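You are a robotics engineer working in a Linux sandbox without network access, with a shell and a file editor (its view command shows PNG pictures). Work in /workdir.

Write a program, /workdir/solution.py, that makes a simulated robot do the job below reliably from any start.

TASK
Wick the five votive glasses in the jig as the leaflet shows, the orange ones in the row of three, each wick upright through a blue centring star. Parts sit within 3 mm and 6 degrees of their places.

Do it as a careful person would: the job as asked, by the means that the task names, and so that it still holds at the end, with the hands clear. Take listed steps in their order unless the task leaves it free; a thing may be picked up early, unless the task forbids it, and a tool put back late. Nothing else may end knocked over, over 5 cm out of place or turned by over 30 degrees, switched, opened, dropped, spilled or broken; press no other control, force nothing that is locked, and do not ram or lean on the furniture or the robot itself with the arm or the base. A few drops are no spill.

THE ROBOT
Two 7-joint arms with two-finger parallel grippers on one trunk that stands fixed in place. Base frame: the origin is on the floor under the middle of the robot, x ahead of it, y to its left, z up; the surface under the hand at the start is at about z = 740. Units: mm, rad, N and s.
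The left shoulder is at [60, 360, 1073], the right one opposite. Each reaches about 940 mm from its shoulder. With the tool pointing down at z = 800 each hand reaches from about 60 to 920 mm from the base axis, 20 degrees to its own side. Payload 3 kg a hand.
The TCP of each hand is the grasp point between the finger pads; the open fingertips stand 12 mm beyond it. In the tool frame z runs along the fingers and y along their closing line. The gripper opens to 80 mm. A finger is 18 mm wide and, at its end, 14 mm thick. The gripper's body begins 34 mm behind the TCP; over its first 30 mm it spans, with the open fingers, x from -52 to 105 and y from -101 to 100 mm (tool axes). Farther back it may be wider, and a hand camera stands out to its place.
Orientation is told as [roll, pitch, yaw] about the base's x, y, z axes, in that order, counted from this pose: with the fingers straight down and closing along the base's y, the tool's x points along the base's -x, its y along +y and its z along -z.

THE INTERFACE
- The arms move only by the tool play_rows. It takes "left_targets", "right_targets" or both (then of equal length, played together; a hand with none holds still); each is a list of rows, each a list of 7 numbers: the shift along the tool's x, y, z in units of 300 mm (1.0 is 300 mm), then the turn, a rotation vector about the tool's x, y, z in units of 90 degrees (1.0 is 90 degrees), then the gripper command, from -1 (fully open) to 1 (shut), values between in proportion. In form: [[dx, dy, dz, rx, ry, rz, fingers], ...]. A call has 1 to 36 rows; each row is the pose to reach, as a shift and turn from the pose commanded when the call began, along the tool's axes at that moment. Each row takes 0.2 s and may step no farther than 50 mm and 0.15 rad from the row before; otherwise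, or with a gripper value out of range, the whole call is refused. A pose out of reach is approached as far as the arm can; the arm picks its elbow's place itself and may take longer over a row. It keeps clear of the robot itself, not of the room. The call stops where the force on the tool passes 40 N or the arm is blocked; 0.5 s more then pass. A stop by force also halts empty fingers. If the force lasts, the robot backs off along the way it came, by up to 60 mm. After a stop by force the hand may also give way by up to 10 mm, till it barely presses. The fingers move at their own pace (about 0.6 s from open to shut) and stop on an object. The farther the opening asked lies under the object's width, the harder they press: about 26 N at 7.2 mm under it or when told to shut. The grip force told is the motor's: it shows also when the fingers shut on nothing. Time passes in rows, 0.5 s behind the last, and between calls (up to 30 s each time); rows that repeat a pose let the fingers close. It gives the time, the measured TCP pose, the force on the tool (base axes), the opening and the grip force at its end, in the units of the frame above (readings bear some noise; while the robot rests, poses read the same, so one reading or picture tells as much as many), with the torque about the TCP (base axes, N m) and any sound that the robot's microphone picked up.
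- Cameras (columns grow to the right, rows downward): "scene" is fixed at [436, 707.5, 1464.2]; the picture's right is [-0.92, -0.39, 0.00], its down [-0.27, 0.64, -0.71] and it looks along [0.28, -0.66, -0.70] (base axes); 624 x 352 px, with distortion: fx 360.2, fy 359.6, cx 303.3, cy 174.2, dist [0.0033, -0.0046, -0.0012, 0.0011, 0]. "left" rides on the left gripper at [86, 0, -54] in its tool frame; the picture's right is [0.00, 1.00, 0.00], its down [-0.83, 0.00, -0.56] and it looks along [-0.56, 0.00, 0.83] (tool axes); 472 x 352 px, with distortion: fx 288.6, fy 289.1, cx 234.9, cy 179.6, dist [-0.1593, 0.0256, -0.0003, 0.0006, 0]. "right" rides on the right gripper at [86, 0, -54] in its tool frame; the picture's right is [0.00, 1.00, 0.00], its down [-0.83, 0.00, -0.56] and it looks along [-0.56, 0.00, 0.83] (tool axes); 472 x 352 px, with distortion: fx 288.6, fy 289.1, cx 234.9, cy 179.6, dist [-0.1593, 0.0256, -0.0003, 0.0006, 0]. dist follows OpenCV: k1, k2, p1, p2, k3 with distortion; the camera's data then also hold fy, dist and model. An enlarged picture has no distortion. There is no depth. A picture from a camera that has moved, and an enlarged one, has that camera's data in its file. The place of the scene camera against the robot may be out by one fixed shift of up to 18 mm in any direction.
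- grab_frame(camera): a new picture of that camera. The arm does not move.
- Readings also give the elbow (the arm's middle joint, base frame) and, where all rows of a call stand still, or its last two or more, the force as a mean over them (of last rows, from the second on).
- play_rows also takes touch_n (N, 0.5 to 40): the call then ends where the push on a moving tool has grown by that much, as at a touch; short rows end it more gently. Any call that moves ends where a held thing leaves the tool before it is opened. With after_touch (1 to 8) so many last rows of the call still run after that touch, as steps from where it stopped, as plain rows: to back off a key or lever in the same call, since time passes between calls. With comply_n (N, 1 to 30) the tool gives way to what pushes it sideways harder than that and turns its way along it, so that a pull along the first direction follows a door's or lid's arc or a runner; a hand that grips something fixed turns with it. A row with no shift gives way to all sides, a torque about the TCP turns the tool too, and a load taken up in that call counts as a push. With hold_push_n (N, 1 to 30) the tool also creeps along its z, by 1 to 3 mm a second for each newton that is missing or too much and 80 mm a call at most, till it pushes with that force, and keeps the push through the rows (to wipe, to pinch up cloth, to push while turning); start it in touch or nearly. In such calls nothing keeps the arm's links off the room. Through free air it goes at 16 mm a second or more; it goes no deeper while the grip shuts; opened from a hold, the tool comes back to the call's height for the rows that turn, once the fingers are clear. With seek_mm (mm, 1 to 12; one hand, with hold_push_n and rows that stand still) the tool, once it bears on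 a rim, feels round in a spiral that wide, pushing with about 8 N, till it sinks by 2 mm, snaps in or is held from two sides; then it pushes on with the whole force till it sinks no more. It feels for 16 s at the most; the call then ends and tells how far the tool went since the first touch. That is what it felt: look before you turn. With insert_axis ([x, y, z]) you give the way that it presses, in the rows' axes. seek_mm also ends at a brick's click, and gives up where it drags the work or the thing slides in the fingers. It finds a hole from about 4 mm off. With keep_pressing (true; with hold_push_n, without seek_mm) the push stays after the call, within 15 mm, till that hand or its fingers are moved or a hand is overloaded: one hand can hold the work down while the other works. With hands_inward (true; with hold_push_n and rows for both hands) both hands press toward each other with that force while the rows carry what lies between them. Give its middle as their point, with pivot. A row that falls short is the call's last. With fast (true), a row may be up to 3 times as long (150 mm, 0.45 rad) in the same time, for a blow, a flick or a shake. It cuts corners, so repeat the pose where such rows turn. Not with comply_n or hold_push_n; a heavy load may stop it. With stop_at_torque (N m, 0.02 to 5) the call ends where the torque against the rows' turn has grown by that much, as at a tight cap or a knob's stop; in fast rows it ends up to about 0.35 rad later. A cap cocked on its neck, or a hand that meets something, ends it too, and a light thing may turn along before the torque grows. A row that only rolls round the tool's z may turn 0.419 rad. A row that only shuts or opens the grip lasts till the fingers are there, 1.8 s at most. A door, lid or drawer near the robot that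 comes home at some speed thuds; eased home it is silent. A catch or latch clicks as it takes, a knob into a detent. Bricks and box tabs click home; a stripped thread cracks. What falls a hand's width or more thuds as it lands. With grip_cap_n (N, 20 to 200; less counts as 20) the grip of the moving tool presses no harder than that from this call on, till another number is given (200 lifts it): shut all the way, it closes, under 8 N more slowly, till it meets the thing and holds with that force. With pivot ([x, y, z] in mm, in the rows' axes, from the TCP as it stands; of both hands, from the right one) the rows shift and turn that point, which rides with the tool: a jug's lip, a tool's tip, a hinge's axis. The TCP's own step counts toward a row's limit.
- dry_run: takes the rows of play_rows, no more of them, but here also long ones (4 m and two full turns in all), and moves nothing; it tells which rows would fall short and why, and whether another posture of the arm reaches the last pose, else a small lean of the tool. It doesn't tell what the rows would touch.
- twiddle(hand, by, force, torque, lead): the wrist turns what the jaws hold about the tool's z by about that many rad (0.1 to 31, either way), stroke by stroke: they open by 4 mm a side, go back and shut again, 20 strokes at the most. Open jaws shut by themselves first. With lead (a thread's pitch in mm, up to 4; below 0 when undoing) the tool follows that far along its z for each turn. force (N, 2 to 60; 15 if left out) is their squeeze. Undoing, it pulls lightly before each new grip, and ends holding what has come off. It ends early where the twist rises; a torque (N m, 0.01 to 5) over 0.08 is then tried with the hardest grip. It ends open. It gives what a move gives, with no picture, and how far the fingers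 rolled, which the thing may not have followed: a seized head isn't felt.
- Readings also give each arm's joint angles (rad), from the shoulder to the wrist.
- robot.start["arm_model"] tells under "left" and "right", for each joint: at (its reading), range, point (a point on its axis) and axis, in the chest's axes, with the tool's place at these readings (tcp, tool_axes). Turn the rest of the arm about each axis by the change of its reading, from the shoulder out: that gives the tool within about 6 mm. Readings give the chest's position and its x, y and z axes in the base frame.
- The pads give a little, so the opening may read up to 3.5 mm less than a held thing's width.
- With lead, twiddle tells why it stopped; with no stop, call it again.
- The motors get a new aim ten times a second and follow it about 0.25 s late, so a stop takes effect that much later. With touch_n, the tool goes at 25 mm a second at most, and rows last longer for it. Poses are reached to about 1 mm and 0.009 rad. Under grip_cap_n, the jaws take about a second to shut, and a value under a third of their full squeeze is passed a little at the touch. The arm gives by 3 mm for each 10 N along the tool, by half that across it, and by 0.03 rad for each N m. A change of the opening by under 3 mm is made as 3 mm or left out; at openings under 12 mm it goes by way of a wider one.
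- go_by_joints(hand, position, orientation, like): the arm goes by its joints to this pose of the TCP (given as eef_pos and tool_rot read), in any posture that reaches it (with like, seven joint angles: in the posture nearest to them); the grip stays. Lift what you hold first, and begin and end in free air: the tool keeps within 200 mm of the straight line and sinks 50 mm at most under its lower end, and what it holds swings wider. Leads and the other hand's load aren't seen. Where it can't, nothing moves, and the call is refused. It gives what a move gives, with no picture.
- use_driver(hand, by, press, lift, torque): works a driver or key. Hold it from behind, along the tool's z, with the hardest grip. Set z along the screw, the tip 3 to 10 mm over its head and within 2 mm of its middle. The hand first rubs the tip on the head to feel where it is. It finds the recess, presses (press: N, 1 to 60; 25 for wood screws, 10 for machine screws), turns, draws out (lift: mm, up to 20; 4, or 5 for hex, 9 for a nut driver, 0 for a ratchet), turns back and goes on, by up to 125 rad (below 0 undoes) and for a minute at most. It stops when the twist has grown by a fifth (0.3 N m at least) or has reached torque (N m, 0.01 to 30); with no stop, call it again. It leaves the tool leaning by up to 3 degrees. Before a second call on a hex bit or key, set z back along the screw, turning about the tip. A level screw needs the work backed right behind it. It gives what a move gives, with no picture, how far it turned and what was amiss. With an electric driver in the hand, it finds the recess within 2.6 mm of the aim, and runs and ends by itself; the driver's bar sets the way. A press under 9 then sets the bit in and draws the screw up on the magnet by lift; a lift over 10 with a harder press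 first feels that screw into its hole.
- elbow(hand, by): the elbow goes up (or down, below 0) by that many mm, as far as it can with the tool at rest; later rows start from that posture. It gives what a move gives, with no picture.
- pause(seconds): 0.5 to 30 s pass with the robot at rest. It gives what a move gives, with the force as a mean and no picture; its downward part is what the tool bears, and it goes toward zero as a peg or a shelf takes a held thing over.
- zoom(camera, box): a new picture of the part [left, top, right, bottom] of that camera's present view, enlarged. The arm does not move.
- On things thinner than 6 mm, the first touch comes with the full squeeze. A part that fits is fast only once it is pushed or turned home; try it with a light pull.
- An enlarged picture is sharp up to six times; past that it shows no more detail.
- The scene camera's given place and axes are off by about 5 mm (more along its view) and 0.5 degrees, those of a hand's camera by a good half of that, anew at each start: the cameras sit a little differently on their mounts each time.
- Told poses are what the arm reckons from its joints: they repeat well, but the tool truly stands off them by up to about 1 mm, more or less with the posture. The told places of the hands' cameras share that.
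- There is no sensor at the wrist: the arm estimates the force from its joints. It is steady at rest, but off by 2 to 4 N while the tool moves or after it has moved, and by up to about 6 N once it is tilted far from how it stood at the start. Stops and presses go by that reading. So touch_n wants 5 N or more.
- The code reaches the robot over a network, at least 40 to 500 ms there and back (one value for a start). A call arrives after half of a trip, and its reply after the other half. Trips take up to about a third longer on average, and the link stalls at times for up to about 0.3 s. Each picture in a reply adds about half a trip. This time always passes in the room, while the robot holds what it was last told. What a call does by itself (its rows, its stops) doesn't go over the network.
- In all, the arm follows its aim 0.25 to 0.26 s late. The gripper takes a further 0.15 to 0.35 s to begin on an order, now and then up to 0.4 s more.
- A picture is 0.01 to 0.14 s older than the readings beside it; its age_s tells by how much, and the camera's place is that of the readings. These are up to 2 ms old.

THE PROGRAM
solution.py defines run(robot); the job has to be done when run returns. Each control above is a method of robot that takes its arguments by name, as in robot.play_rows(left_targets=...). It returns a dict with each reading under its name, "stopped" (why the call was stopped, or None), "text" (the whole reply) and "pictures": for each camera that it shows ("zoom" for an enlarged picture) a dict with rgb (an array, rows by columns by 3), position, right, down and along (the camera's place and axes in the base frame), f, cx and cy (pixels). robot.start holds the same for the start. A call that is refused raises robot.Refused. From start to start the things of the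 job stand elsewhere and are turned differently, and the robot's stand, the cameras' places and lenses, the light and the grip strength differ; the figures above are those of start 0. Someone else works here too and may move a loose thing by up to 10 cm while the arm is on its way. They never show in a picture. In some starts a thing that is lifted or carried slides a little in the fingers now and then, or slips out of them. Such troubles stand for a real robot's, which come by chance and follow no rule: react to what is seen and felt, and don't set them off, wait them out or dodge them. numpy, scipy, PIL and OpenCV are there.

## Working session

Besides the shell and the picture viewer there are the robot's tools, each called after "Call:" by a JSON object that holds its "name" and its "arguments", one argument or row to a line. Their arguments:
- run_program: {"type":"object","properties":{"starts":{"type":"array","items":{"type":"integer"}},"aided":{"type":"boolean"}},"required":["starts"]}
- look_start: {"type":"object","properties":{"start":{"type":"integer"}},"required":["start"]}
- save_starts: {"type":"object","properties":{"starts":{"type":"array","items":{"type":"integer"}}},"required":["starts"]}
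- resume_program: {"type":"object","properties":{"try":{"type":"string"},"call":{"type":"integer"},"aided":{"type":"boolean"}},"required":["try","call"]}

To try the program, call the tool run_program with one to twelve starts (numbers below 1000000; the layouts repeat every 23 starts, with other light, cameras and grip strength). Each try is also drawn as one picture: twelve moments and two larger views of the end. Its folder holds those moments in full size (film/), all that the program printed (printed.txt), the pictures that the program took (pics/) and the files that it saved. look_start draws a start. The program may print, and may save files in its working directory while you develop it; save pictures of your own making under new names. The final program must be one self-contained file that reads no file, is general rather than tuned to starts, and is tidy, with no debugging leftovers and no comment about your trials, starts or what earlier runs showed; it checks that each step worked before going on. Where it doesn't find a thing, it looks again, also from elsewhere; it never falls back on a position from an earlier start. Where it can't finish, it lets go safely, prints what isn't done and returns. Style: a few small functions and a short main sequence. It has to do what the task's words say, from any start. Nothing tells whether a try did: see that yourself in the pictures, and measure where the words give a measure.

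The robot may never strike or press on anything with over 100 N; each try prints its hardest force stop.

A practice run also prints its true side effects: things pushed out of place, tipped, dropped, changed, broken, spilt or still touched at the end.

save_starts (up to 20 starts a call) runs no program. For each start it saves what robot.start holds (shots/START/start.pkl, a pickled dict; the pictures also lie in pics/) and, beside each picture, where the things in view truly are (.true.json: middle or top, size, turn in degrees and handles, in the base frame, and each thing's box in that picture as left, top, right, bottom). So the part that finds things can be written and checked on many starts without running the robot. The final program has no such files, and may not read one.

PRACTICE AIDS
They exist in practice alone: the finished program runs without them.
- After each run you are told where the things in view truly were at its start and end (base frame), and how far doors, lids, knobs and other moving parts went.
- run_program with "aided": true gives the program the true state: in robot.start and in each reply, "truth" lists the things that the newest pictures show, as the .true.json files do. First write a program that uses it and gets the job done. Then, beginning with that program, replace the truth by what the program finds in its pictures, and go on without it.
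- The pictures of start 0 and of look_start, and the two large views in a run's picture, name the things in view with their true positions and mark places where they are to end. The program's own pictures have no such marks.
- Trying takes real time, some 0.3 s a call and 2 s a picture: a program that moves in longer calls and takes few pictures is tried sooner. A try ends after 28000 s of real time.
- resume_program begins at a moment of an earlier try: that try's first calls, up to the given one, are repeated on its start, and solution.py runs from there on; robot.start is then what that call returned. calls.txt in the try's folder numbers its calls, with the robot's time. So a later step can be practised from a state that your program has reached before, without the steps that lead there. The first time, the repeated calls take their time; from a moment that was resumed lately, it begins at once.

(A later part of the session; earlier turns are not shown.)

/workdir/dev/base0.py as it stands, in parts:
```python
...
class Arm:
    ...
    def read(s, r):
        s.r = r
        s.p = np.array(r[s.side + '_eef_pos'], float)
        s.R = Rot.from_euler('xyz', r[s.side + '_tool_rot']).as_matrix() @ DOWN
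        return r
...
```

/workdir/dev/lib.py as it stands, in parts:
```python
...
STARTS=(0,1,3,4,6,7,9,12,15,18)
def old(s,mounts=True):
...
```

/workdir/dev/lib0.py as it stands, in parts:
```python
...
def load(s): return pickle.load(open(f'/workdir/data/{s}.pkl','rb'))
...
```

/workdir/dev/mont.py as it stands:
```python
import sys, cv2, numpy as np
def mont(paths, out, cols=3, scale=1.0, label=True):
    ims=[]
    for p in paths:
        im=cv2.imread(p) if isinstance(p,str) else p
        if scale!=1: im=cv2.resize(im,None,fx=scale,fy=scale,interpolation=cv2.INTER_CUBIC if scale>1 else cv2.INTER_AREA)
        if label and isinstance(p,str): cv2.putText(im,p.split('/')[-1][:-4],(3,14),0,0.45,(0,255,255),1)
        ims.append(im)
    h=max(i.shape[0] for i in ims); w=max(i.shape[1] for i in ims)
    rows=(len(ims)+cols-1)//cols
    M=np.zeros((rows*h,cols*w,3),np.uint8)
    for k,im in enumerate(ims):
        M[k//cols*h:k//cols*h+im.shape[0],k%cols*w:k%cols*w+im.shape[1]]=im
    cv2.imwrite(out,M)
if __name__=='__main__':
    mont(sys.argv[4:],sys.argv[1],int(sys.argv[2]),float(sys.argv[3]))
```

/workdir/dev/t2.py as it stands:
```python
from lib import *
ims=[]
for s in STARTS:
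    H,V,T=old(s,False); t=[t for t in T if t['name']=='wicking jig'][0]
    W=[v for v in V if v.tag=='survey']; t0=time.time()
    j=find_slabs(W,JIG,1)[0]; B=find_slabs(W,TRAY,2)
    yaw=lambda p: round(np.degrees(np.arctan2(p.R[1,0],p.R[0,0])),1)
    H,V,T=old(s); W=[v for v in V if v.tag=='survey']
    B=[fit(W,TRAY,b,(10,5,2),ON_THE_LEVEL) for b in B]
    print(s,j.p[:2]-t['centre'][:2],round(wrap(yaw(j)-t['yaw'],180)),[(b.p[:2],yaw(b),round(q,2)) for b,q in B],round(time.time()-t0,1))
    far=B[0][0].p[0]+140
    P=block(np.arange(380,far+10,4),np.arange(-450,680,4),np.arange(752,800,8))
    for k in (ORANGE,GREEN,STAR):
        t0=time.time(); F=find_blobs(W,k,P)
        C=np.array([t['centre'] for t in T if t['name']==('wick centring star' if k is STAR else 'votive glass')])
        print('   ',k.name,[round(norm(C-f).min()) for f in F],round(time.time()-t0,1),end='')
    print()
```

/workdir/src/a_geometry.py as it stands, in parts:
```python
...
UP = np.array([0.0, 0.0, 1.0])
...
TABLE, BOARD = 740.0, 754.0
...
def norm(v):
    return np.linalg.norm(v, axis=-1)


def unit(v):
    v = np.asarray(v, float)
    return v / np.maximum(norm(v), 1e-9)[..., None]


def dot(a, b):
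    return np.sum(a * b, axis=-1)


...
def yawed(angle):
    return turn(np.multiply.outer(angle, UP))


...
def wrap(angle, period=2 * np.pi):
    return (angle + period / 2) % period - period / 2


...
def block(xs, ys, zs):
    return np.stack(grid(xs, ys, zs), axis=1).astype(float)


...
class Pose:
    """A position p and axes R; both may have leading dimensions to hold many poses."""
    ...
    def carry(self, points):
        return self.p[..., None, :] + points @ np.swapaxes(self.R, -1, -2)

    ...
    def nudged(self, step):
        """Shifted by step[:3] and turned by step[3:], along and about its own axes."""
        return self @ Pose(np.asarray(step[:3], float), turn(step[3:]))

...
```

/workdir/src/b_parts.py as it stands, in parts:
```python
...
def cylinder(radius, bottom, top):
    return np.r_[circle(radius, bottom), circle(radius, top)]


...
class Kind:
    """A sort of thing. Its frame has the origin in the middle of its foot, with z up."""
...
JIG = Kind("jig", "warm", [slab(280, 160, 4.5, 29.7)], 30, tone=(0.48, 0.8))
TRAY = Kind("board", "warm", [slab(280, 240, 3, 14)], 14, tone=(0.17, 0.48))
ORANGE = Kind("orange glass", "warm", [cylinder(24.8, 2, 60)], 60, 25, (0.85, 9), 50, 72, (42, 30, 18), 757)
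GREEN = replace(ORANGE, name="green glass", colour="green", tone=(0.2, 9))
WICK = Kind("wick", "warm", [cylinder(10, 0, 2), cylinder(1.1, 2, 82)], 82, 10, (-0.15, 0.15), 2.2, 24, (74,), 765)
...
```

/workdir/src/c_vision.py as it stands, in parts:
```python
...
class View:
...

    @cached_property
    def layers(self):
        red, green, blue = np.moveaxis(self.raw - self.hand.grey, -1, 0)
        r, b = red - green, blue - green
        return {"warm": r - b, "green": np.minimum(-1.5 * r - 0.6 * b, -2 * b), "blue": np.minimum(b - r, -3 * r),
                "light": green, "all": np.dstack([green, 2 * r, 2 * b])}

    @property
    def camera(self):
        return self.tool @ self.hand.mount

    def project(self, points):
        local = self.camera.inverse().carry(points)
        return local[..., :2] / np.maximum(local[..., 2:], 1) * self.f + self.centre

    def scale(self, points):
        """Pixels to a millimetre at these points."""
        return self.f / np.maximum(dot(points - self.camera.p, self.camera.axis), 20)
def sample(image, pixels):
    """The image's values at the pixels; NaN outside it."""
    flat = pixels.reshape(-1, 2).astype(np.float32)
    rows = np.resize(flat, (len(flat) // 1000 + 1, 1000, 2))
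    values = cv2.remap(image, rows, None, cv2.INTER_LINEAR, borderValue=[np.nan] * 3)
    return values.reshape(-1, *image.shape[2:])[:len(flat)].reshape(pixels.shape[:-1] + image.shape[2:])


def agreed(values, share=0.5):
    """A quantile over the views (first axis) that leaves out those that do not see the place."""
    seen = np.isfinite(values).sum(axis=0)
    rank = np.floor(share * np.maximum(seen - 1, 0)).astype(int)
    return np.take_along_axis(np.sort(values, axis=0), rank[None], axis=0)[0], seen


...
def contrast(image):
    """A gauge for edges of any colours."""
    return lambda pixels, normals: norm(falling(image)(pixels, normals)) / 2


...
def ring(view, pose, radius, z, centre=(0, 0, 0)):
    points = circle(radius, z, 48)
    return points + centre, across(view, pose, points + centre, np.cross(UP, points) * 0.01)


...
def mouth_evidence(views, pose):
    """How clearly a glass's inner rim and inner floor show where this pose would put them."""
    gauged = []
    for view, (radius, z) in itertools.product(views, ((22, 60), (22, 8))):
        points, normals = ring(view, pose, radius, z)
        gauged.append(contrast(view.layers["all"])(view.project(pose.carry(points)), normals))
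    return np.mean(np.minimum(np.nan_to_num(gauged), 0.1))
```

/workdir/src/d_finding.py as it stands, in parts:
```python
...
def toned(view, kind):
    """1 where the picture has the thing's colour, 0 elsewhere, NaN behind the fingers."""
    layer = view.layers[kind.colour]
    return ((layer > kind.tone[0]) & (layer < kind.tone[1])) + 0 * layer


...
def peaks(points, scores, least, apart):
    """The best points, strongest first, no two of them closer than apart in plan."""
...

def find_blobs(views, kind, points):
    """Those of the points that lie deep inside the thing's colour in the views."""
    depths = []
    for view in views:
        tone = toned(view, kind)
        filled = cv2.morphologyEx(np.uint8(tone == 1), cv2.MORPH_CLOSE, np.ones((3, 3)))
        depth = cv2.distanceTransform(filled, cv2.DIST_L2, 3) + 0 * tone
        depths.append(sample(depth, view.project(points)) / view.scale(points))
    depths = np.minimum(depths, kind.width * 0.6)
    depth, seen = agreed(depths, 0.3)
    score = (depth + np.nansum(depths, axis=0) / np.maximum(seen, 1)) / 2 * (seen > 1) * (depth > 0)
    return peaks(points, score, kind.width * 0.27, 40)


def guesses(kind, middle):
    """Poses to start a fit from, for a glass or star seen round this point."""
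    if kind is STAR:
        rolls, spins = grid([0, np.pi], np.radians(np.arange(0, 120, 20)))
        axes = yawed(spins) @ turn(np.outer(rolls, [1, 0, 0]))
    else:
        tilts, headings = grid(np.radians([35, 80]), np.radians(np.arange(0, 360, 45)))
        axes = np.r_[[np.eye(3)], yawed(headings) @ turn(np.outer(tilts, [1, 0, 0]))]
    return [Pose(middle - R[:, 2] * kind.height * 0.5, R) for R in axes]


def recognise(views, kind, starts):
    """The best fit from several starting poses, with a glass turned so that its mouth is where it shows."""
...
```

View /workdir/pics/m.png

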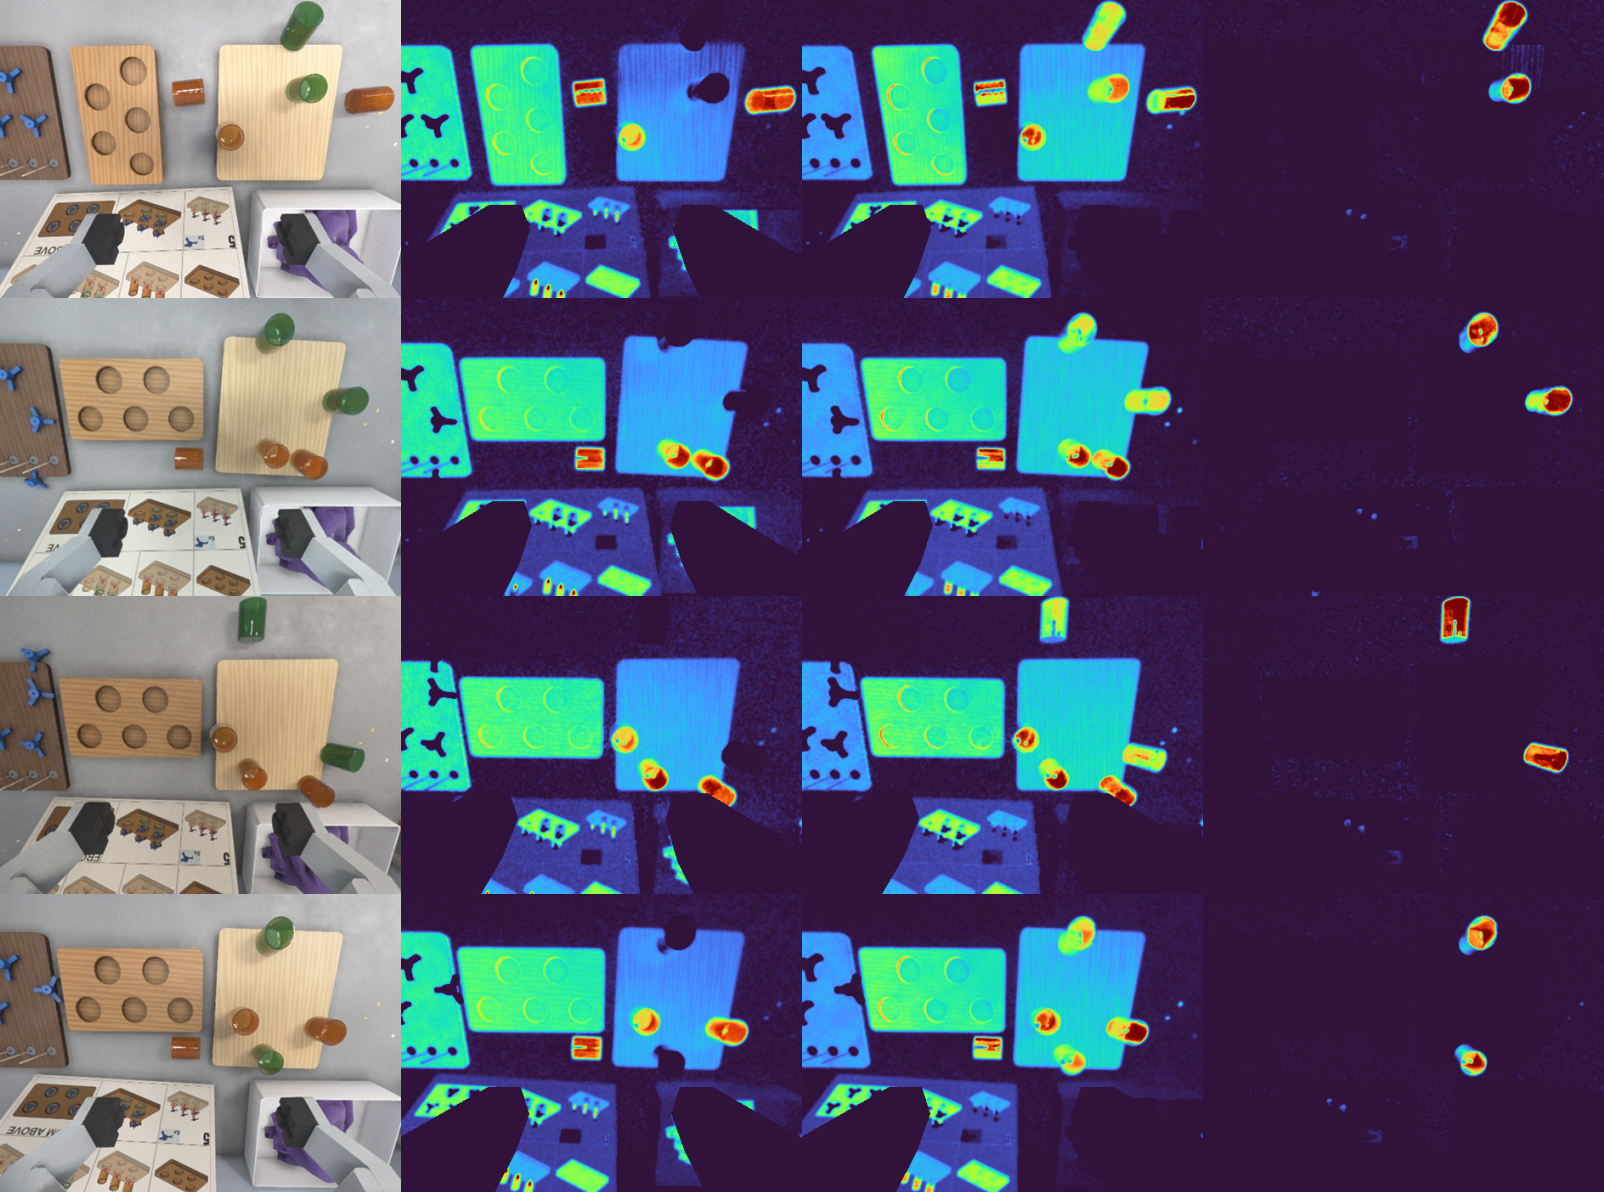

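```bash
cd /workdir; python3 - <<'E'
import re
def sub(f,a,b):
    s=open(f).read(); assert a in s,(f,a); open(f,'w').write(s.replace(a,b))
sub('src/c_vision.py','''return {"warm": r - b, "green": np.minimum(-1.5 * r - 0.6 * b, -2 * b), "blue": np.minimum(b - r, -3 * r),
                "light": green, "all": np.dstack([green, 2 * r, 2 * b])}''','''return {"warm": r - b, "orange": np.minimum(1.5 * r, -3 * b), "green": np.minimum(-1.5 * r - 0.6 * b, -2 * b),
                "blue": np.minimum(b - r, -3 * r), "light": green, "all": np.dstack([green, 2 * r, 2 * b])}''')
sub('src/b_parts.py','Kind("orange glass", "warm", [cylinder(24.8, 2, 60)], 60, 25, (0.85, 9)','Kind("orange glass", "orange", [cylinder(24.8, 2, 60)], 60, 25, (0.52, 9)')
sub('src/b_parts.py','tone=(0.17, 0.48)','tone=(0.17, 9)')
sub('src/b_parts.py','tone=(0.2, 9)','tone=(0.12, 9)')
s=open('src/d_finding.py').read()
a=s.index('def find_blobs'); b=s.index('def guesses')
s=s[:a]+'''def find_blobs(views, kind, points):
    """Those of the points that lie deep inside the thing's colour in the views."""
    covers = []
    for view in views:
        tone, scale = toned(view, kind), view.scale(view.camera.p * [1, 1, 0] + BOARD * UP)
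        cover = cv2.GaussianBlur(np.nan_to_num(tone), (0, 0), min(0.3 * kind.width * scale, 20)) + 0 * tone
        covers.append(sample(cover, view.project(points)))
    cover, seen = agreed(np.array(covers), 0.3)
    score = (cover + np.nansum(covers, axis=0) / np.maximum(seen, 1)) / 2
    return peaks(points, score * (seen > 1), 0.55, 44)


'''+s[b:]
open('src/d_finding.py','w').write(s)
E
cat > dev/ed.py <<'E'
def sub(f,a,b,n=1):
    f='/workdir/'+f; s=open(f).read(); assert s.count(a)>=1,(f,a); assert n==0 or s.count(a)==n,(f,a,s.count(a)); open(f,'w').write(s.replace(a,b))
def between(f,a,b,new):
    f='/workdir/'+f; s=open(f).read(); i=s.index(a); j=s.index(b,i) if b else len(s); open(f,'w').write(s[:i]+new+s[j:])
E
python3 dev/t2.py 2>&1 | sed 's/np.float64//g; s/array//g'
```

```text
0 [ 0. -3.] 1 [(([748.5 , 347.04]), (1.7), (0.74)), (([ 757.96, -225.28]), (-180.0), (0.76))] 0.6
    orange glass [9, 4, 8] 0.1    green glass [3, 9] 0.1    star [8, 4, 6, 6, 6] 0.1
1 [0. 2.] 1 [(([707.24, 404.36]), (-0.0), (0.63)), (([ 707.99, -176.05]), (-0.2), (0.78))] 0.5
    orange glass [9, 10, 9] 0.1    green glass [7, 8] 0.1    star [7, 5, 7, 5, 6] 0.1
3 [2. 1.] 2 [(([657.13, 405.44]), (-179.8), (0.49)), (([ 658.15, -175.8 ]), (-0.2), (0.8))] 0.5
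    orange glass [4, 3, 10] 0.1    green glass [17, 8] 0.1    star [6, 8, 7, 7, 7] 0.1
4 [0. 1.] 0 [(([650.82, 409.55]), (177.4), (0.65)), (([ 658.38, -174.71]), (180.0), (0.81))] 0.5
    orange glass [4, 8, 9] 0.1    green glass [9, 9] 0.1    star [6, 7, 8, 6, 16] 0.1
6 [2. 4.] 0 [(([706.31, 406.02]), (0.2), (0.61)), (([ 706.55, -160.01]), (-0.2), (0.8))] 0.5
    orange glass [10, 10, 9] 0.1    green glass [4, 4] 0.1    star [7, 7, 8, 7, 8] 0.1
7 [-2. -3.] 0 [(([696.13, 408.63]), (1.0), (0.52)), (([ 706.81, -173.92]), (-0.1), (0.84))] 0.5
    orange glass [8, 9, 9] 0.1    green glass [3, 8] 0.1    star [8, 9, 8, 9, 9] 0.1
9 [-4.  5.] 0 [(([657.14, 305.16]), (179.9), (0.63)), (([ 657.96, -274.87]), (0.0), (0.83))] 0.5
    orange glass [8, 9, 10] 0.1    green glass [8, 9] 0.1    star [5, 7, 7, 7, 9] 0.1
12 [-4. -5.] 0 [(([641.73, 348.04]), (2.9), (0.66)), (([ 656.94, -225.57]), (-0.1), (0.85))] 0.5
    orange glass [8, 5, 3] 0.1    green glass [4, 8] 0.1    star [5, 6, 9, 9, 6] 0.1
15 [-4. -3.] 3 [(([649.49, 401.93]), (178.7), (0.55)), (([ 657.78, -175.16]), (-0.1), (0.8))] 0.5
    orange glass [3, 8, 10] 0.1    green glass [9, 9] 0.1    star [5, 6, 6, 6, 7] 0.1
18 [-2. -4.] -1 [(([707.04, 404.66]), (-0.2), (0.54)), (([ 707.27, -174.98]), (-0.1), (0.83))] 0.5
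    orange glass [8, 8, 8] 0.1    green glass [5, 8] 0.1    star [8, 7, 8, 8, 9] 0.1
```

```bash
cd /workdir; cat > dev/t4.py <<'E'
from lib import *
rng=np.random.default_rng(0); ims=[]
for s in STARTS:
    H,V,T=old(s); L=[]
    for t in T:
        W=[v for v in V if v.point is not None and norm(np.array(v.point)-t['centre'])<3 and v.tag in('glass','star')]
        if not W: continue
        P=np.array(t['centre'])+rng.uniform(-10,10,3)+block(*[np.arange(-32,33,4)]*3)
        for k in ((ORANGE,GREEN) if W[0].tag=='glass' else (STAR,)):
            F=find_blobs(W,k,P)
            if not F: continue
            t0=time.time()
            f=min(F,key=lambda f:norm(f-t['centre']))
            p,q=recognise(W,k,guesses(k,f))
            c=p.carry(np.array([[0,5.4*(k is STAR),k.height/2]]))[0]
            if k is STAR:
                c=min((p.carry(np.array([[0,5.4,10.5]])@R.T)[0] for R in yawed(THIRDS)),key=lambda c:norm(c-t['centre']))
                ex=f"yaw{wrap(np.degrees(np.arctan2(p.R[1,0],p.R[0,0]))-t['yaw'],120):.1f}"
            else: ex=f"m {mouth_evidence(W,p):.3f}/{mouth_evidence(W,fit(W,k,p.nudged([0,0,62,np.pi,0,0]),(1,))[0]):.3f}"
            if t['tilt']>0 or norm(c-t['centre'])>1.8 or abs(p.tilt-t['tilt'])>2.5 or q<.75:
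                print(s,k.name[:6],c-t['centre'],f"tilt {p.tilt:.1f}/{t['tilt']} q{q:.2f}",ex,f"{time.time()-t0:.1f}s")
E
python3 dev/t4.py 2>&1
```

```text
0 orange [-0.08 -9.97  6.38] tilt 129.1/54 q0.50 m 0.042/0.038 0.5s
0 star [ 0.28 -0.93  0.03] tilt 20.0/20 q0.97 yaw-0.5 0.2s
0 orange [ 0.02 -0.   18.26] tilt 179.2/0 q0.39 m 0.041/0.036 0.5s
0 green  [0.55 0.26 0.1 ] tilt 89.4/90 q0.95 m 0.055/0.039 0.5s
1 star [-0.28 -1.09  0.67] tilt 20.5/20 q0.91 yaw2.7 0.3s
1 orange [ 0.25 -0.43 18.87] tilt 179.6/0 q0.44 m 0.038/0.034 0.5s
1 star [-0.7  -1.42  1.54] tilt 1.6/0 q0.83 yaw0.4 0.2s
1 orange [ 0.06 -0.46 19.23] tilt 179.5/0 q0.39 m 0.039/0.034 0.5s
1 green  [ 7.51  4.14 -1.82] tilt 23.0/27 q0.40 m 0.044/0.040 0.5s
1 star [-0.38 -1.24  1.65] tilt 0.4/0 q0.96 yaw-0.1 0.3s
1 green  [ 0.28 -0.09 28.83] tilt 179.2/0 q0.31 m 0.031/0.028 0.6s
1 star [-1.02 -0.68  1.82] tilt 1.4/0 q0.90 yaw-0.7 0.2s
3 orange [ 0.72  1.12 18.61] tilt 179.2/0 q0.38 m 0.031/0.028 0.5s
3 orange [-4.09  5.17  7.35] tilt 106.1/90 q0.48 m 0.043/0.037 0.5s
3 orange [0.31 1.84 0.46] tilt 89.6/90 q0.89 m 0.054/0.046 0.5s
3 green  [ 0.89  0.37 -0.12] tilt 24.6/25 q0.90 m 0.061/0.048 0.5s
4 star [-0.16  0.84  0.28] tilt 19.1/18 q0.94 yaw-1.1 0.2s
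4 orange [ 0.05 -0.16 -0.16] tilt 88.0/90 q0.87 m 0.050/0.049 0.5s
4 green  [-1.82 -0.67  4.43] tilt 4.5/0 q0.37 m 0.051/0.051 0.6s
6 star [-0.28  1.29 -1.48] tilt 1.6/0 q0.84 yaw-0.3 0.2s
6 orange [-0.35  0.81 18.53] tilt 179.4/0 q0.43 m 0.031/0.025 0.5s
6 green  [-0.48  0.14  0.87] tilt 90.8/90 q0.95 m 0.041/0.031 0.5s
6 star [-0.14  0.59 -0.29] tilt 19.0/18 q0.92 yaw-1.4 0.2s
6 green  [-0.29  0.86  1.05] tilt 90.2/90 q0.94 m 0.054/0.034 0.5s
7 star [-0.91  2.15 -1.2 ] tilt 0.8/0 q0.90 yaw-0.6 0.2s
7 orange [ 0.16  0.84 20.29] tilt 177.5/0 q0.34 m 0.041/0.035 0.5s
7 star [-0.89  1.91 -0.18] tilt 0.3/0 q0.98 yaw-0.1 0.2s
7 green  [-1.15  7.84 17.78] tilt 155.8/24 q0.37 m 0.029/0.026 0.5s
7 star [ 0.03  0.76 -0.87] tilt 8.9/10 q0.89 yaw-0.2 0.2s
7 green  [0.88 0.56 0.46] tilt 89.2/90 q0.92 m 0.050/0.038 0.5s
7 star [-0.37  0.69 -1.25] tilt 17.3/18 q0.90 yaw-0.2 0.2s
9 orange [-0.29  0.78 19.25] tilt 179.3/0 q0.43 m 0.038/0.033 0.5s
9 star [ 0.24 -0.4   0.22] tilt 19.4/18 q0.93 yaw-1.5 0.2s
9 orange [ 0.44  0.86 30.74] tilt 177.9/0 q0.32 m 0.036/0.036 0.5s
9 green  [ 0.08  1.11 22.1 ] tilt 178.7/0 q0.34 m 0.032/0.028 0.5s
9 green  [-0.41  0.74 18.71] tilt 179.5/0 q0.39 m 0.032/0.030 0.5s
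12 orange [-0.71 -0.15 18.59] tilt 179.2/0 q0.44 m 0.041/0.034 0.5s
12 orange [9.14 3.11 2.47] tilt 147.0/23 q0.41 m 0.052/0.050 0.5s
12 orange [-0.43  0.02 18.71] tilt 179.0/0 q0.43 m 0.041/0.035 0.5s
12 green  [0.04 0.88 0.16] tilt 89.2/90 q0.94 m 0.055/0.036 0.5s
15 orange [-1.3   0.07  0.98] tilt 89.6/90 q0.89 m 0.051/0.042 0.5s
15 star [-0.12  0.13 -0.15] tilt 11.0/11 q0.95 yaw-0.4 0.2s
15 orange [-0.56 -0.38 19.57] tilt 179.6/0 q0.40 m 0.030/0.025 0.5s
15 orange [-0.94  0.13 19.87] tilt 179.7/0 q0.40 m 0.031/0.025 0.5s
18 orange [-0.59  0.09 18.79] tilt 179.0/0 q0.40 m 0.040/0.035 0.5s
18 orange [-0.32  0.16 18.76] tilt 179.2/0 q0.43 m 0.038/0.035 0.5s
18 orange [-0.5   7.31 17.18] tilt 156.2/23 q0.36 m 0.041/0.037 0.5s
18 green  [10.72 13.26 -0.96] tilt 37.7/26 q0.33 m 0.038/0.035 0.5s
18 green  [-1.34 -0.37  2.79] tilt 2.2/0 q0.48 m 0.057/0.051 0.6s
```

```bash
cd /workdir; python3 - <<'E'
import sys; sys.path.insert(0,'dev')
from ed import *
between('src/c_vision.py','        return {"warm"','\n    @property\n    def camera','''        return {"light": green, "all": np.dstack([green, 2 * r, 2 * b]), "warm": r - b,
                "orange": np.clip(np.minimum(1.5 * r, -3 * b), 0, 0.66),
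                "green": np.clip(np.minimum(-1.5 * r - 0.6 * b, -2 * b), -0.3, 0.25),
                "blue": np.minimum(b - r, -3 * r)}
''')
sub('dev/t4.py',"+block(*[np.arange(-32,33,4)]*3)","+block(*[np.arange(-32,33,4)]*3); P=P[(P[:,2]<(790 if W[0].tag=='glass' else 772))&(P[:,2]>(762 if W[0].tag=='glass' else 746))]")
sub('dev/t4.py',"t['tilt']>0 or norm(c-t['centre'])>1.8","(t['tilt']>0 and k is not STAR) or norm(c-t['centre'])>2.5")
E
python3 dev/t4.py 2>&1
```

```text
0 orange [-0.53  0.91 -1.16] tilt 52.8/54 q0.79 m 0.067/0.054 0.5s
0 green  [0.41 0.16 0.45] tilt 88.2/90 q0.95 m 0.057/0.038 0.5s
1 green  [-0.05 -0.4   0.98] tilt 27.0/27 q0.95 m 0.059/0.041 0.5s
3 orange [0.62 0.25 0.92] tilt 92.0/90 q0.92 m 0.048/0.044 0.6s
3 orange [0.41 1.83 0.45] tilt 89.5/90 q0.92 m 0.054/0.045 0.5s
3 green  [0.52 0.34 0.76] tilt 24.5/25 q0.92 m 0.066/0.047 0.6s
4 orange [ 0.03 -0.15 -0.1 ] tilt 87.9/90 q0.84 m 0.051/0.049 0.6s
6 green  [-0.86  0.04  1.67] tilt 91.2/90 q0.85 m 0.040/0.031 0.6s
6 green  [-0.37  0.8   1.44] tilt 88.8/90 q0.97 m 0.054/0.036 0.6s
7 star [-0.91  2.15 -1.2 ] tilt 0.8/0 q0.90 yaw-0.6 0.2s
7 green  [-0.93 -0.23  0.48] tilt 24.3/24 q0.78 m 0.050/0.039 0.5s
7 green  [0.68 0.45 0.57] tilt 89.0/90 q0.85 m 0.052/0.037 0.5s
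12 orange [-0.67 -0.09 -0.4 ] tilt 23.2/23 q0.92 m 0.065/0.048 0.5s
12 green  [-0.29  0.74  0.57] tilt 89.1/90 q0.90 m 0.059/0.037 0.5s
15 orange [-1.21  0.05  1.16] tilt 89.7/90 q0.93 m 0.050/0.040 0.5s
18 orange [-0.66 -0.25 -0.28] tilt 23.4/23 q0.94 m 0.064/0.049 0.5s
18 green  [-0.69 -0.42  0.52] tilt 26.4/26 q0.91 m 0.053/0.041 0.5s
```

```bash
cd /workdir; cat > dev/t5.py <<'E'
from lib import *
ims=[]; R=[]
for s in STARTS:
    H,V,T=old(s)
    for t in T:
        W=[v for v in V if v.point is not None and norm(np.array(v.point)-t['centre'])<3 and v.tag in('glass',)]
        if not W: continue
        for k in (ORANGE,GREEN):
            F=find_blobs(W,k,np.array(t['centre'])+block(*[np.arange(-8,9,4)]*3))
            if not F: continue
            p,q=recognise(W,k,guesses(k,np.array(t['centre'],float))); R.append((s,k.name,p.p,p.R,t))
            if t['tilt']==90 and s in(3,4) and k is ORANGE: ims+=[cv2.cvtColor(v.rgb,cv2.COLOR_RGB2BGR) for v in W]
pickle.dump(R,open('data/glassfits.pk','wb'))
mont(ims,'pics/m.png',3,1.1)
E
python3 dev/t5.py
```

```text
(no output)
```

View /workdir/pics/m.png

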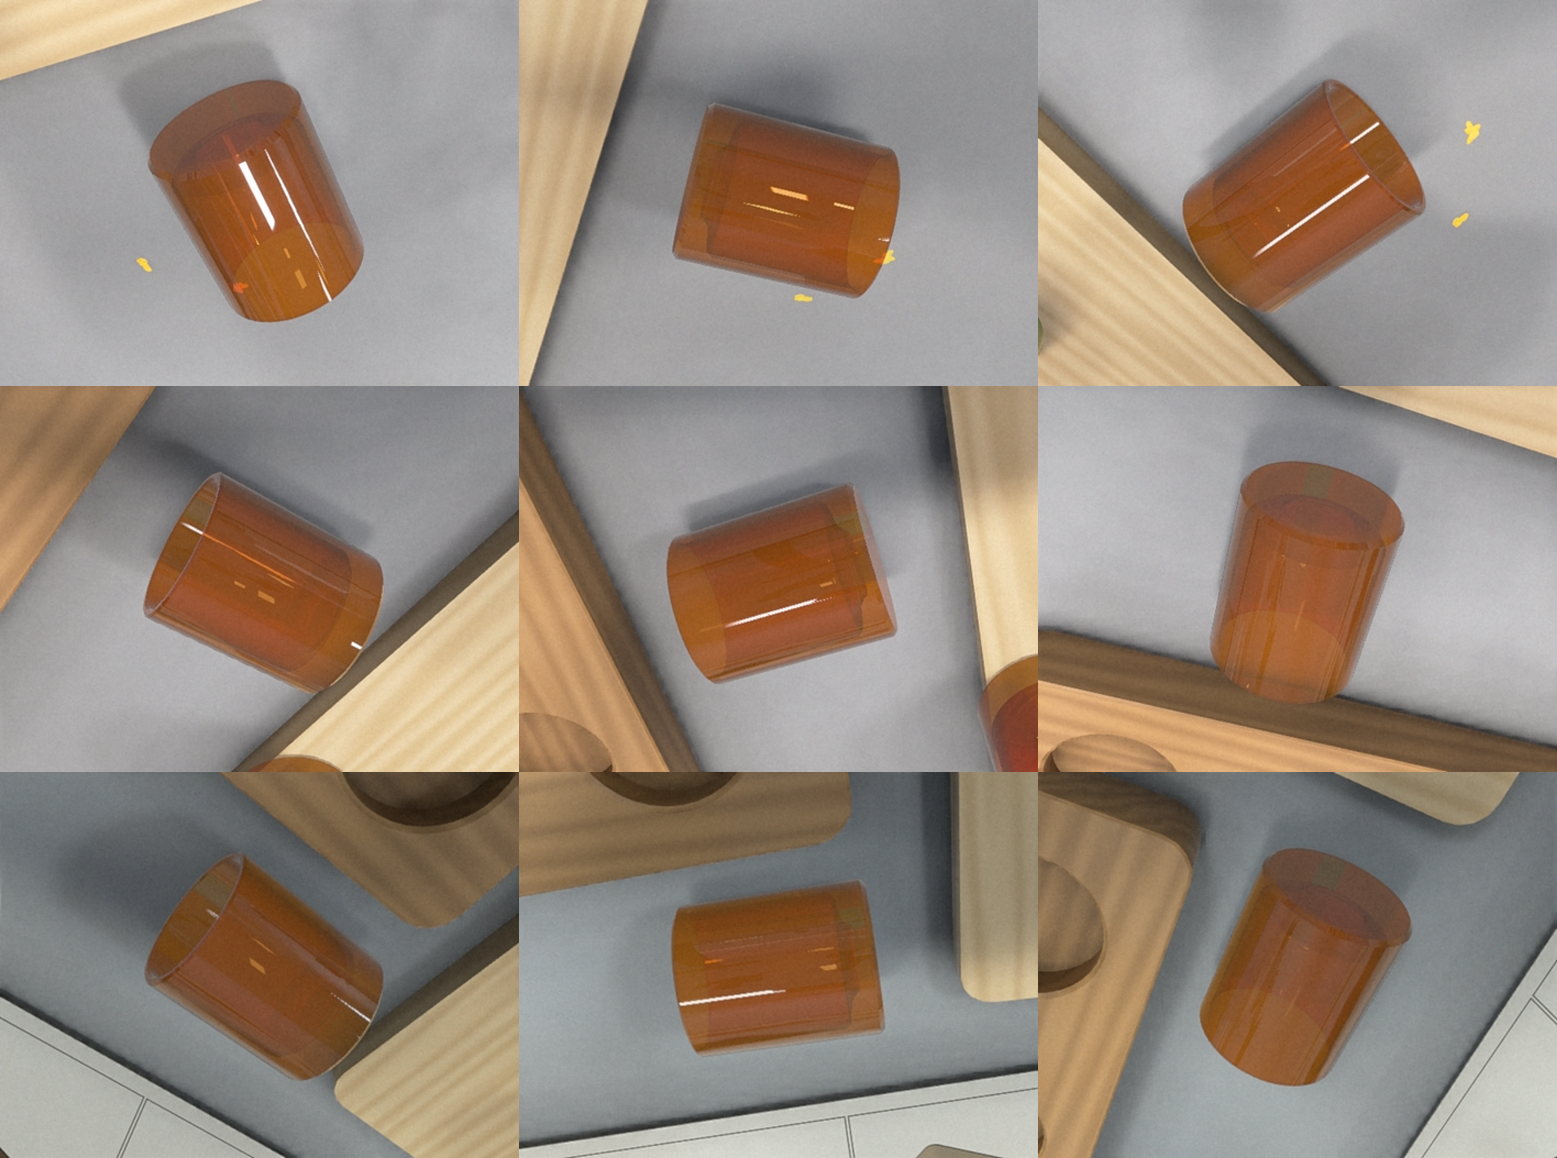

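```bash
cd /workdir; cat > dev/t6.py <<'E'
from lib import *
R=pickle.load(open('data/glassfits.pk','rb')); rs=np.arange(16,25.1,.5); zs=np.arange(-1,14.1,.5)
A=[];tl=[]
for s in STARTS:
    H,V,T=old(s)
    for s2,n,p,Rm,t in R:
        if s2!=s: continue
        W=[v for v in V if v.point is not None and norm(np.array(v.point)-t['centre'])<3 and v.tag in('glass',)]
        k=ORANGE if n[0]=='o' else GREEN
        p=Pose(p,Rm); p2=fit(W,k,p.nudged([0,0,62,np.pi,0,0]),(1,))[0]
        def ev(pose,r,z):
            g=[]
            for v in W:
                P,n=ring(v,pose,r,z); g.append(contrast(v.layers['all'])(v.project(pose.carry(P)),n))
            return np.mean(np.minimum(np.nan_to_num(g),.1))
        if t['tilt']>30 or len(A)%4==0:
            A.append([[[[ev(q,r,z if e==0 else 60-z) for r in rs] for z in zs] for e in(0,1)] for q in (p,p2)]); tl.append(t['tilt'])
A=np.array(A); tl=np.array(tl); pickle.dump((A,tl),open('/tmp/A.pk','wb'))
np.set_printoptions(precision=0)
D=(A[:,0]-A[:,1])[tl>30]*1000
for e in (0,1):
    print('end',e,rs)
    for i,z in enumerate(zs[:28 if e==0 else 10]): print(f'{z:5}',' '.join(f'{x:3.0f}' for x in D[:,e,i].mean(0)),' | ',' '.join(f'{x:3.0f}' for x in D[:,e,i].min(0)))
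E
python3 dev/t6.py
```

```text
end 0 [16. 16. 17. 18. 18. 18. 19. 20. 20. 20. 21. 22. 22. 22. 23. 24. 24. 24. 25.]
 -1.0 -10  -8  -7  -6  -3  -1   1   3   5   8   9  10  10   9   9   8   6   5   3  |  -27 -24 -23 -24 -24 -20 -16 -10  -2   0  -3  -3  -7  -9  -6  -4  -5  -3  -5
 -0.5 -12 -11 -11 -11 -10  -8  -6  -3  -0   1   3   8  11  12  10   7   5   4   3  |  -20 -22 -26 -23 -23 -20 -17 -14 -13 -11 -10  -9  -7  -5  -6  -5  -5  -4  -3
  0.0 -11 -11 -12 -14 -13 -13 -12 -10  -7  -5  -4  -1   4   8  10   9   7   4   2  |  -19 -19 -21 -24 -20 -21 -16 -16 -13 -10 -12 -14 -12  -9  -8 -10 -14  -7  -9
  0.5  -9  -9 -10 -12 -13 -13 -13 -13 -12 -11 -11  -8  -6  -3   1   5   7   6   2  |  -19 -21 -21 -22 -22 -23 -23 -26 -23 -23 -27 -24 -18 -12  -8  -9 -10  -6  -8
  1.0  -6  -6  -8 -10 -12 -13 -15 -17 -18 -20 -20 -19 -17 -13 -10  -9  -6  -1  -0  |  -20 -23 -25 -24 -26 -26 -29 -33 -34 -34 -37 -39 -30 -27 -26 -23 -20 -14  -9
  1.5  -4  -5  -6  -8 -10 -13 -15 -17 -20 -24 -27 -27 -25 -23 -17 -13 -12 -10  -7  |  -18 -18 -19 -23 -25 -25 -28 -33 -36 -41 -47 -45 -41 -37 -30 -24 -22 -21 -16
  2.0  -3  -5  -7  -9 -12 -14 -16 -19 -21 -25 -28 -27 -26 -24 -21 -15 -12  -9  -6  |  -14 -18 -20 -19 -24 -30 -29 -31 -37 -45 -49 -43 -41 -36 -34 -31 -23 -18 -14
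  2.5  -6  -7  -9 -10 -12 -13 -15 -16 -18 -21 -23 -21 -21 -21 -17 -14 -10  -6  -4  |  -13 -18 -20 -23 -21 -23 -27 -25 -28 -34 -38 -36 -40 -38 -31 -29 -25 -19 -13
  3.0  -7  -8  -9  -9 -11 -12 -12 -14 -15 -17 -17 -16 -14 -13 -10  -5  -5  -5  -4  |  -17 -18 -19 -21 -22 -21 -21 -23 -25 -29 -28 -27 -31 -29 -28 -18 -17 -17 -13
  3.5  -9  -9  -9 -11 -11 -12 -13 -14 -14 -14 -13 -10  -7  -5  -3  -1  -0  -0   0  |  -19 -18 -19 -24 -23 -21 -22 -25 -27 -27 -26 -23 -22 -23 -22 -17 -16 -11 -16
  4.0 -11 -10 -10 -11 -11 -12 -11 -11 -11 -11  -9  -5  -3  -1   1   1   1   1   0  |  -17 -19 -18 -21 -20 -21 -20 -24 -25 -24 -24 -19 -19 -16 -12 -11  -9  -9 -13
  4.5 -10 -10 -10 -10 -10 -11  -9  -9  -9  -7  -5  -3  -2  -1   0  -0   0   0   0  |  -18 -17 -19 -20 -22 -25 -22 -21 -19 -19 -18 -14 -15 -13 -14 -12  -8  -7  -9
  5.0  -8  -7  -7  -9  -9  -8  -8  -7  -5  -4  -3  -3  -2  -2  -1  -1  -1  -0   0  |  -21 -17 -21 -24 -24 -22 -16 -18 -15 -15 -16 -15 -12 -13 -13 -11  -9  -8  -9
  5.5  -6  -7  -6  -8  -8  -6  -5  -5  -3  -3  -4  -4  -3  -2  -1  -1  -1  -0  -0  |  -19 -18 -18 -19 -16 -14 -14 -12 -12 -15 -14 -13 -15 -11 -10 -12 -10  -7  -9
  6.0  -6  -5  -5  -6  -6  -5  -4  -4  -4  -4  -4  -5  -4  -2  -2  -1  -2  -1  -0  |  -18 -16 -15 -14 -14 -14 -12 -11 -12 -15 -12 -14 -13 -10  -9 -12 -11  -8  -9
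  6.5  -5  -4  -4  -4  -4  -4  -4  -4  -4  -4  -4  -4  -4  -2  -1  -1  -2  -1  -0  |  -14 -12 -15 -15 -14 -13 -10 -13 -13 -12 -13 -15 -15 -13 -12 -11 -11 -12  -8
  7.0  -4  -3  -3  -4  -3  -4  -4  -4  -2  -2  -3  -3  -2  -2  -1  -1  -1  -1  -0  |  -15 -13 -11 -11 -12 -16 -15 -13 -11 -11 -12 -12 -10  -9  -7  -7  -9 -10  -8
  7.5  -3  -3  -2  -3  -4  -4  -4  -4  -3  -3  -3  -3  -3  -1  -1  -1  -2  -1  -0  |  -14 -12 -10 -10 -12 -12 -10 -11 -11 -11 -10 -10 -10 -11  -9  -9 -10  -8  -6
  8.0  -1  -2  -2  -3  -3  -4  -4  -3  -2  -3  -3  -4  -2  -2  -1  -1  -1  -1   0  |   -8 -11  -9  -9  -9 -10 -10 -10 -11 -12 -12 -10 -10 -11 -10 -11 -13 -11  -9
  8.5  -1  -1  -2  -2  -3  -4  -4  -3  -2  -2  -4  -4  -3  -1  -1  -0  -0  -0   0  |  -11  -9  -6 -10 -12 -13 -14 -12 -12 -11 -12 -14 -11 -10 -10 -11 -11 -10 -10
  9.0  -1  -1  -2  -2  -2  -3  -2  -2  -3  -3  -2  -3  -2  -1  -1  -0  -1  -1  -0  |   -9  -7  -7 -10 -10 -12 -13 -10  -9 -10 -10 -13 -13  -9  -8 -11 -12 -11 -10
  9.5  -3  -2  -1  -2  -2  -2  -1  -1  -3  -3  -4  -5  -3  -1  -1  -1  -1  -0  -0  |  -12  -9  -7 -10  -8 -11  -8 -10 -10 -10 -11 -15 -14 -12 -11  -9 -12 -10 -11
 10.0  -3  -2  -0  -2  -2  -1  -0   1  -0  -2  -2  -3  -2  -2  -2  -2  -1  -1  -1  |  -11  -9  -7 -10  -9 -10  -9  -6  -7 -10 -11 -14 -15 -15 -15 -11 -10 -11 -12
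 10.5  -4  -2  -1  -3  -3  -3  -0   2   3   2  -0  -1  -2  -2  -1  -1  -1  -1  -0  |  -13 -10  -9 -11 -12  -8  -7  -3  -2  -4  -7 -13 -13 -11 -10 -10 -12 -12 -11
 11.0  -4  -3  -3  -2  -3  -1   1   2   4   5   5   2   0  -1  -1  -1  -1  -2  -1  |  -12 -11 -11  -9  -8  -5  -4  -4  -5  -4  -3  -8  -9  -8  -7  -7  -8 -11 -13
 11.5  -3  -2  -2  -2  -3  -2   1   1   1   3   6   5   3   0   0  -1  -1  -0  -0  |  -12  -9  -9  -8  -8  -8  -6  -7  -5  -5  -2  -2  -4  -8  -8 -10  -8  -9 -11
 12.0  -4  -2  -1  -2  -3  -2  -0  -1  -0  -0   2   4   5   2   1   0  -0  -0   0  |  -15  -8  -7  -8 -12 -11  -9  -9  -9  -9  -9  -4  -3  -6  -7  -6  -7  -7 -10
 12.5  -3  -1  -2  -3  -3  -2  -1  -1  -1  -2  -2  -1   3   3   1   1   0  -0   0  |  -12  -8  -8  -8 -11 -11 -10 -10 -11 -11 -13 -11 -11  -9  -8  -6  -7  -8 -10
end 1 [16. 16. 17. 18. 18. 18. 19. 20. 20. 20. 21. 22. 22. 22. 23. 24. 24. 24. 25.]
 -1.0   7   7   8   8  11  13  15  16  18  19  19  19  17  14  10   9   6   3   1  |   -7 -10  -6  -4  -1  -0   0   1   1   1  -1  -1   4   4   3   5   1 -10  -9
 -0.5   4   5   6   8  10  13  16  17  20  24  27  28  26  23  17  13  13  10   7  |   -9  -8  -6  -6  -5  -4   1   2   1  -0  -2  -3  -3  -0   2   2   2   2  -6
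  0.0   3   5   7   8  12  15  18  20  23  27  28  28  27  25  21  16  13  10   7  |  -11  -8  -7  -5  -0   1   2   4   2  -0  -6 -10  -8  -5  -1  -1   1  -2  -8
  0.5   6   8   9  10  11  13  15  17  19  21  23  22  22  21  18  14  10   6   4  |   -6  -6  -3  -0  -1   2   3   2  -3  -5  -7  -9  -6  -8 -11 -14  -9  -8 -14
  1.0   8   9  10  10  12  12  13  14  15  17  17  16  15  13  10   5   4   5   3  |   -4  -6  -3  -2  -3  -8  -7 -10 -13 -10  -9 -11  -6 -11 -13 -17 -17 -20 -19
  1.5   9  10  10  10  12  12  13  13  14  14  13  10   7   3   2   0  -0   1  -1  |  -10  -9 -13 -14 -13 -16 -15 -17 -15 -12 -15 -17 -16 -19 -15 -13 -11 -17 -24
  2.0  11  10  11  10  10  11  12  11  12  11   8   6   3  -0  -1  -1  -2  -1  -2  |  -11 -15 -15 -17 -18 -16 -15 -16 -14 -16 -20 -23 -21 -21 -16 -12 -12 -13 -16
  2.5  11  10  10  10  10   9   9   9   9   7   5   3   1  -0   0   0  -1  -1  -1  |  -14 -17 -19 -15 -13 -18 -15 -14 -15 -16 -20 -23 -20 -20 -13 -10 -10 -12 -13
  3.0   9   7   8   9   8   7   7   6   5   5   4   3   3   2   1   1   0   1   0  |  -18 -20 -18 -13 -11 -18 -16 -14 -16 -15 -16 -17 -14 -12  -9 -10  -8 -11 -14
  3.5   7   7   7   7   7   7   6   5   4   3   4   4   4   2   1   1   1   1  -0  |  -17 -15 -15 -13 -11 -16 -15 -15  -9  -9 -10 -11  -8 -11 -10  -9  -8 -12 -13
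```

```bash
cd /workdir; cat > dev/t7.py <<'E'
from lib import *
R=pickle.load(open('data/glassfits.pk','rb')); I={0:[],60:[]}
for s in STARTS:
    H,V,T=old(s)
    for s2,n,p,Rm,t in R:
        if s2!=s or t['tilt']<30: continue
        W=[v for v in V if v.point is not None and norm(np.array(v.point)-t['centre'])<3 and v.tag in('glass',)]
        p=Pose(p,Rm)
        for v in W:
            for z,sg in ((0,-1),(60,1)):
                c=p.carry(np.array([[0,0,z]]))[0]; e=unit(v.camera.p-c); cs=dot(e,p.axis)*sg
                if cs>.2:
                    up=unit(e-dot(e,p.axis)*p.axis); rt=np.cross(up,p.axis)
                    Y,X=np.meshgrid(np.arange(30,-30,-.3),np.arange(-30,30,.3),indexing='ij')
                    uv=v.project(c+X[...,None]*rt+Y[...,None]*up).astype(np.float32)
                    im=cv2.remap(v.rgb,uv[...,0],uv[...,1],cv2.INTER_CUBIC); im=np.clip(im*(150/np.median(im.max(2))),0,255).astype(np.uint8)
                    im=cv2.cvtColor(im,cv2.COLOR_RGB2BGR); cv2.putText(im,f'{s} z{z} {cs:.2f}',(2,12),0,.45,(0,255,255)); I[z].append(im)
mont(I[60]+I[0],'pics/m.png',8,1)
E
python3 dev/t7.py
```

```text
(no output)
```

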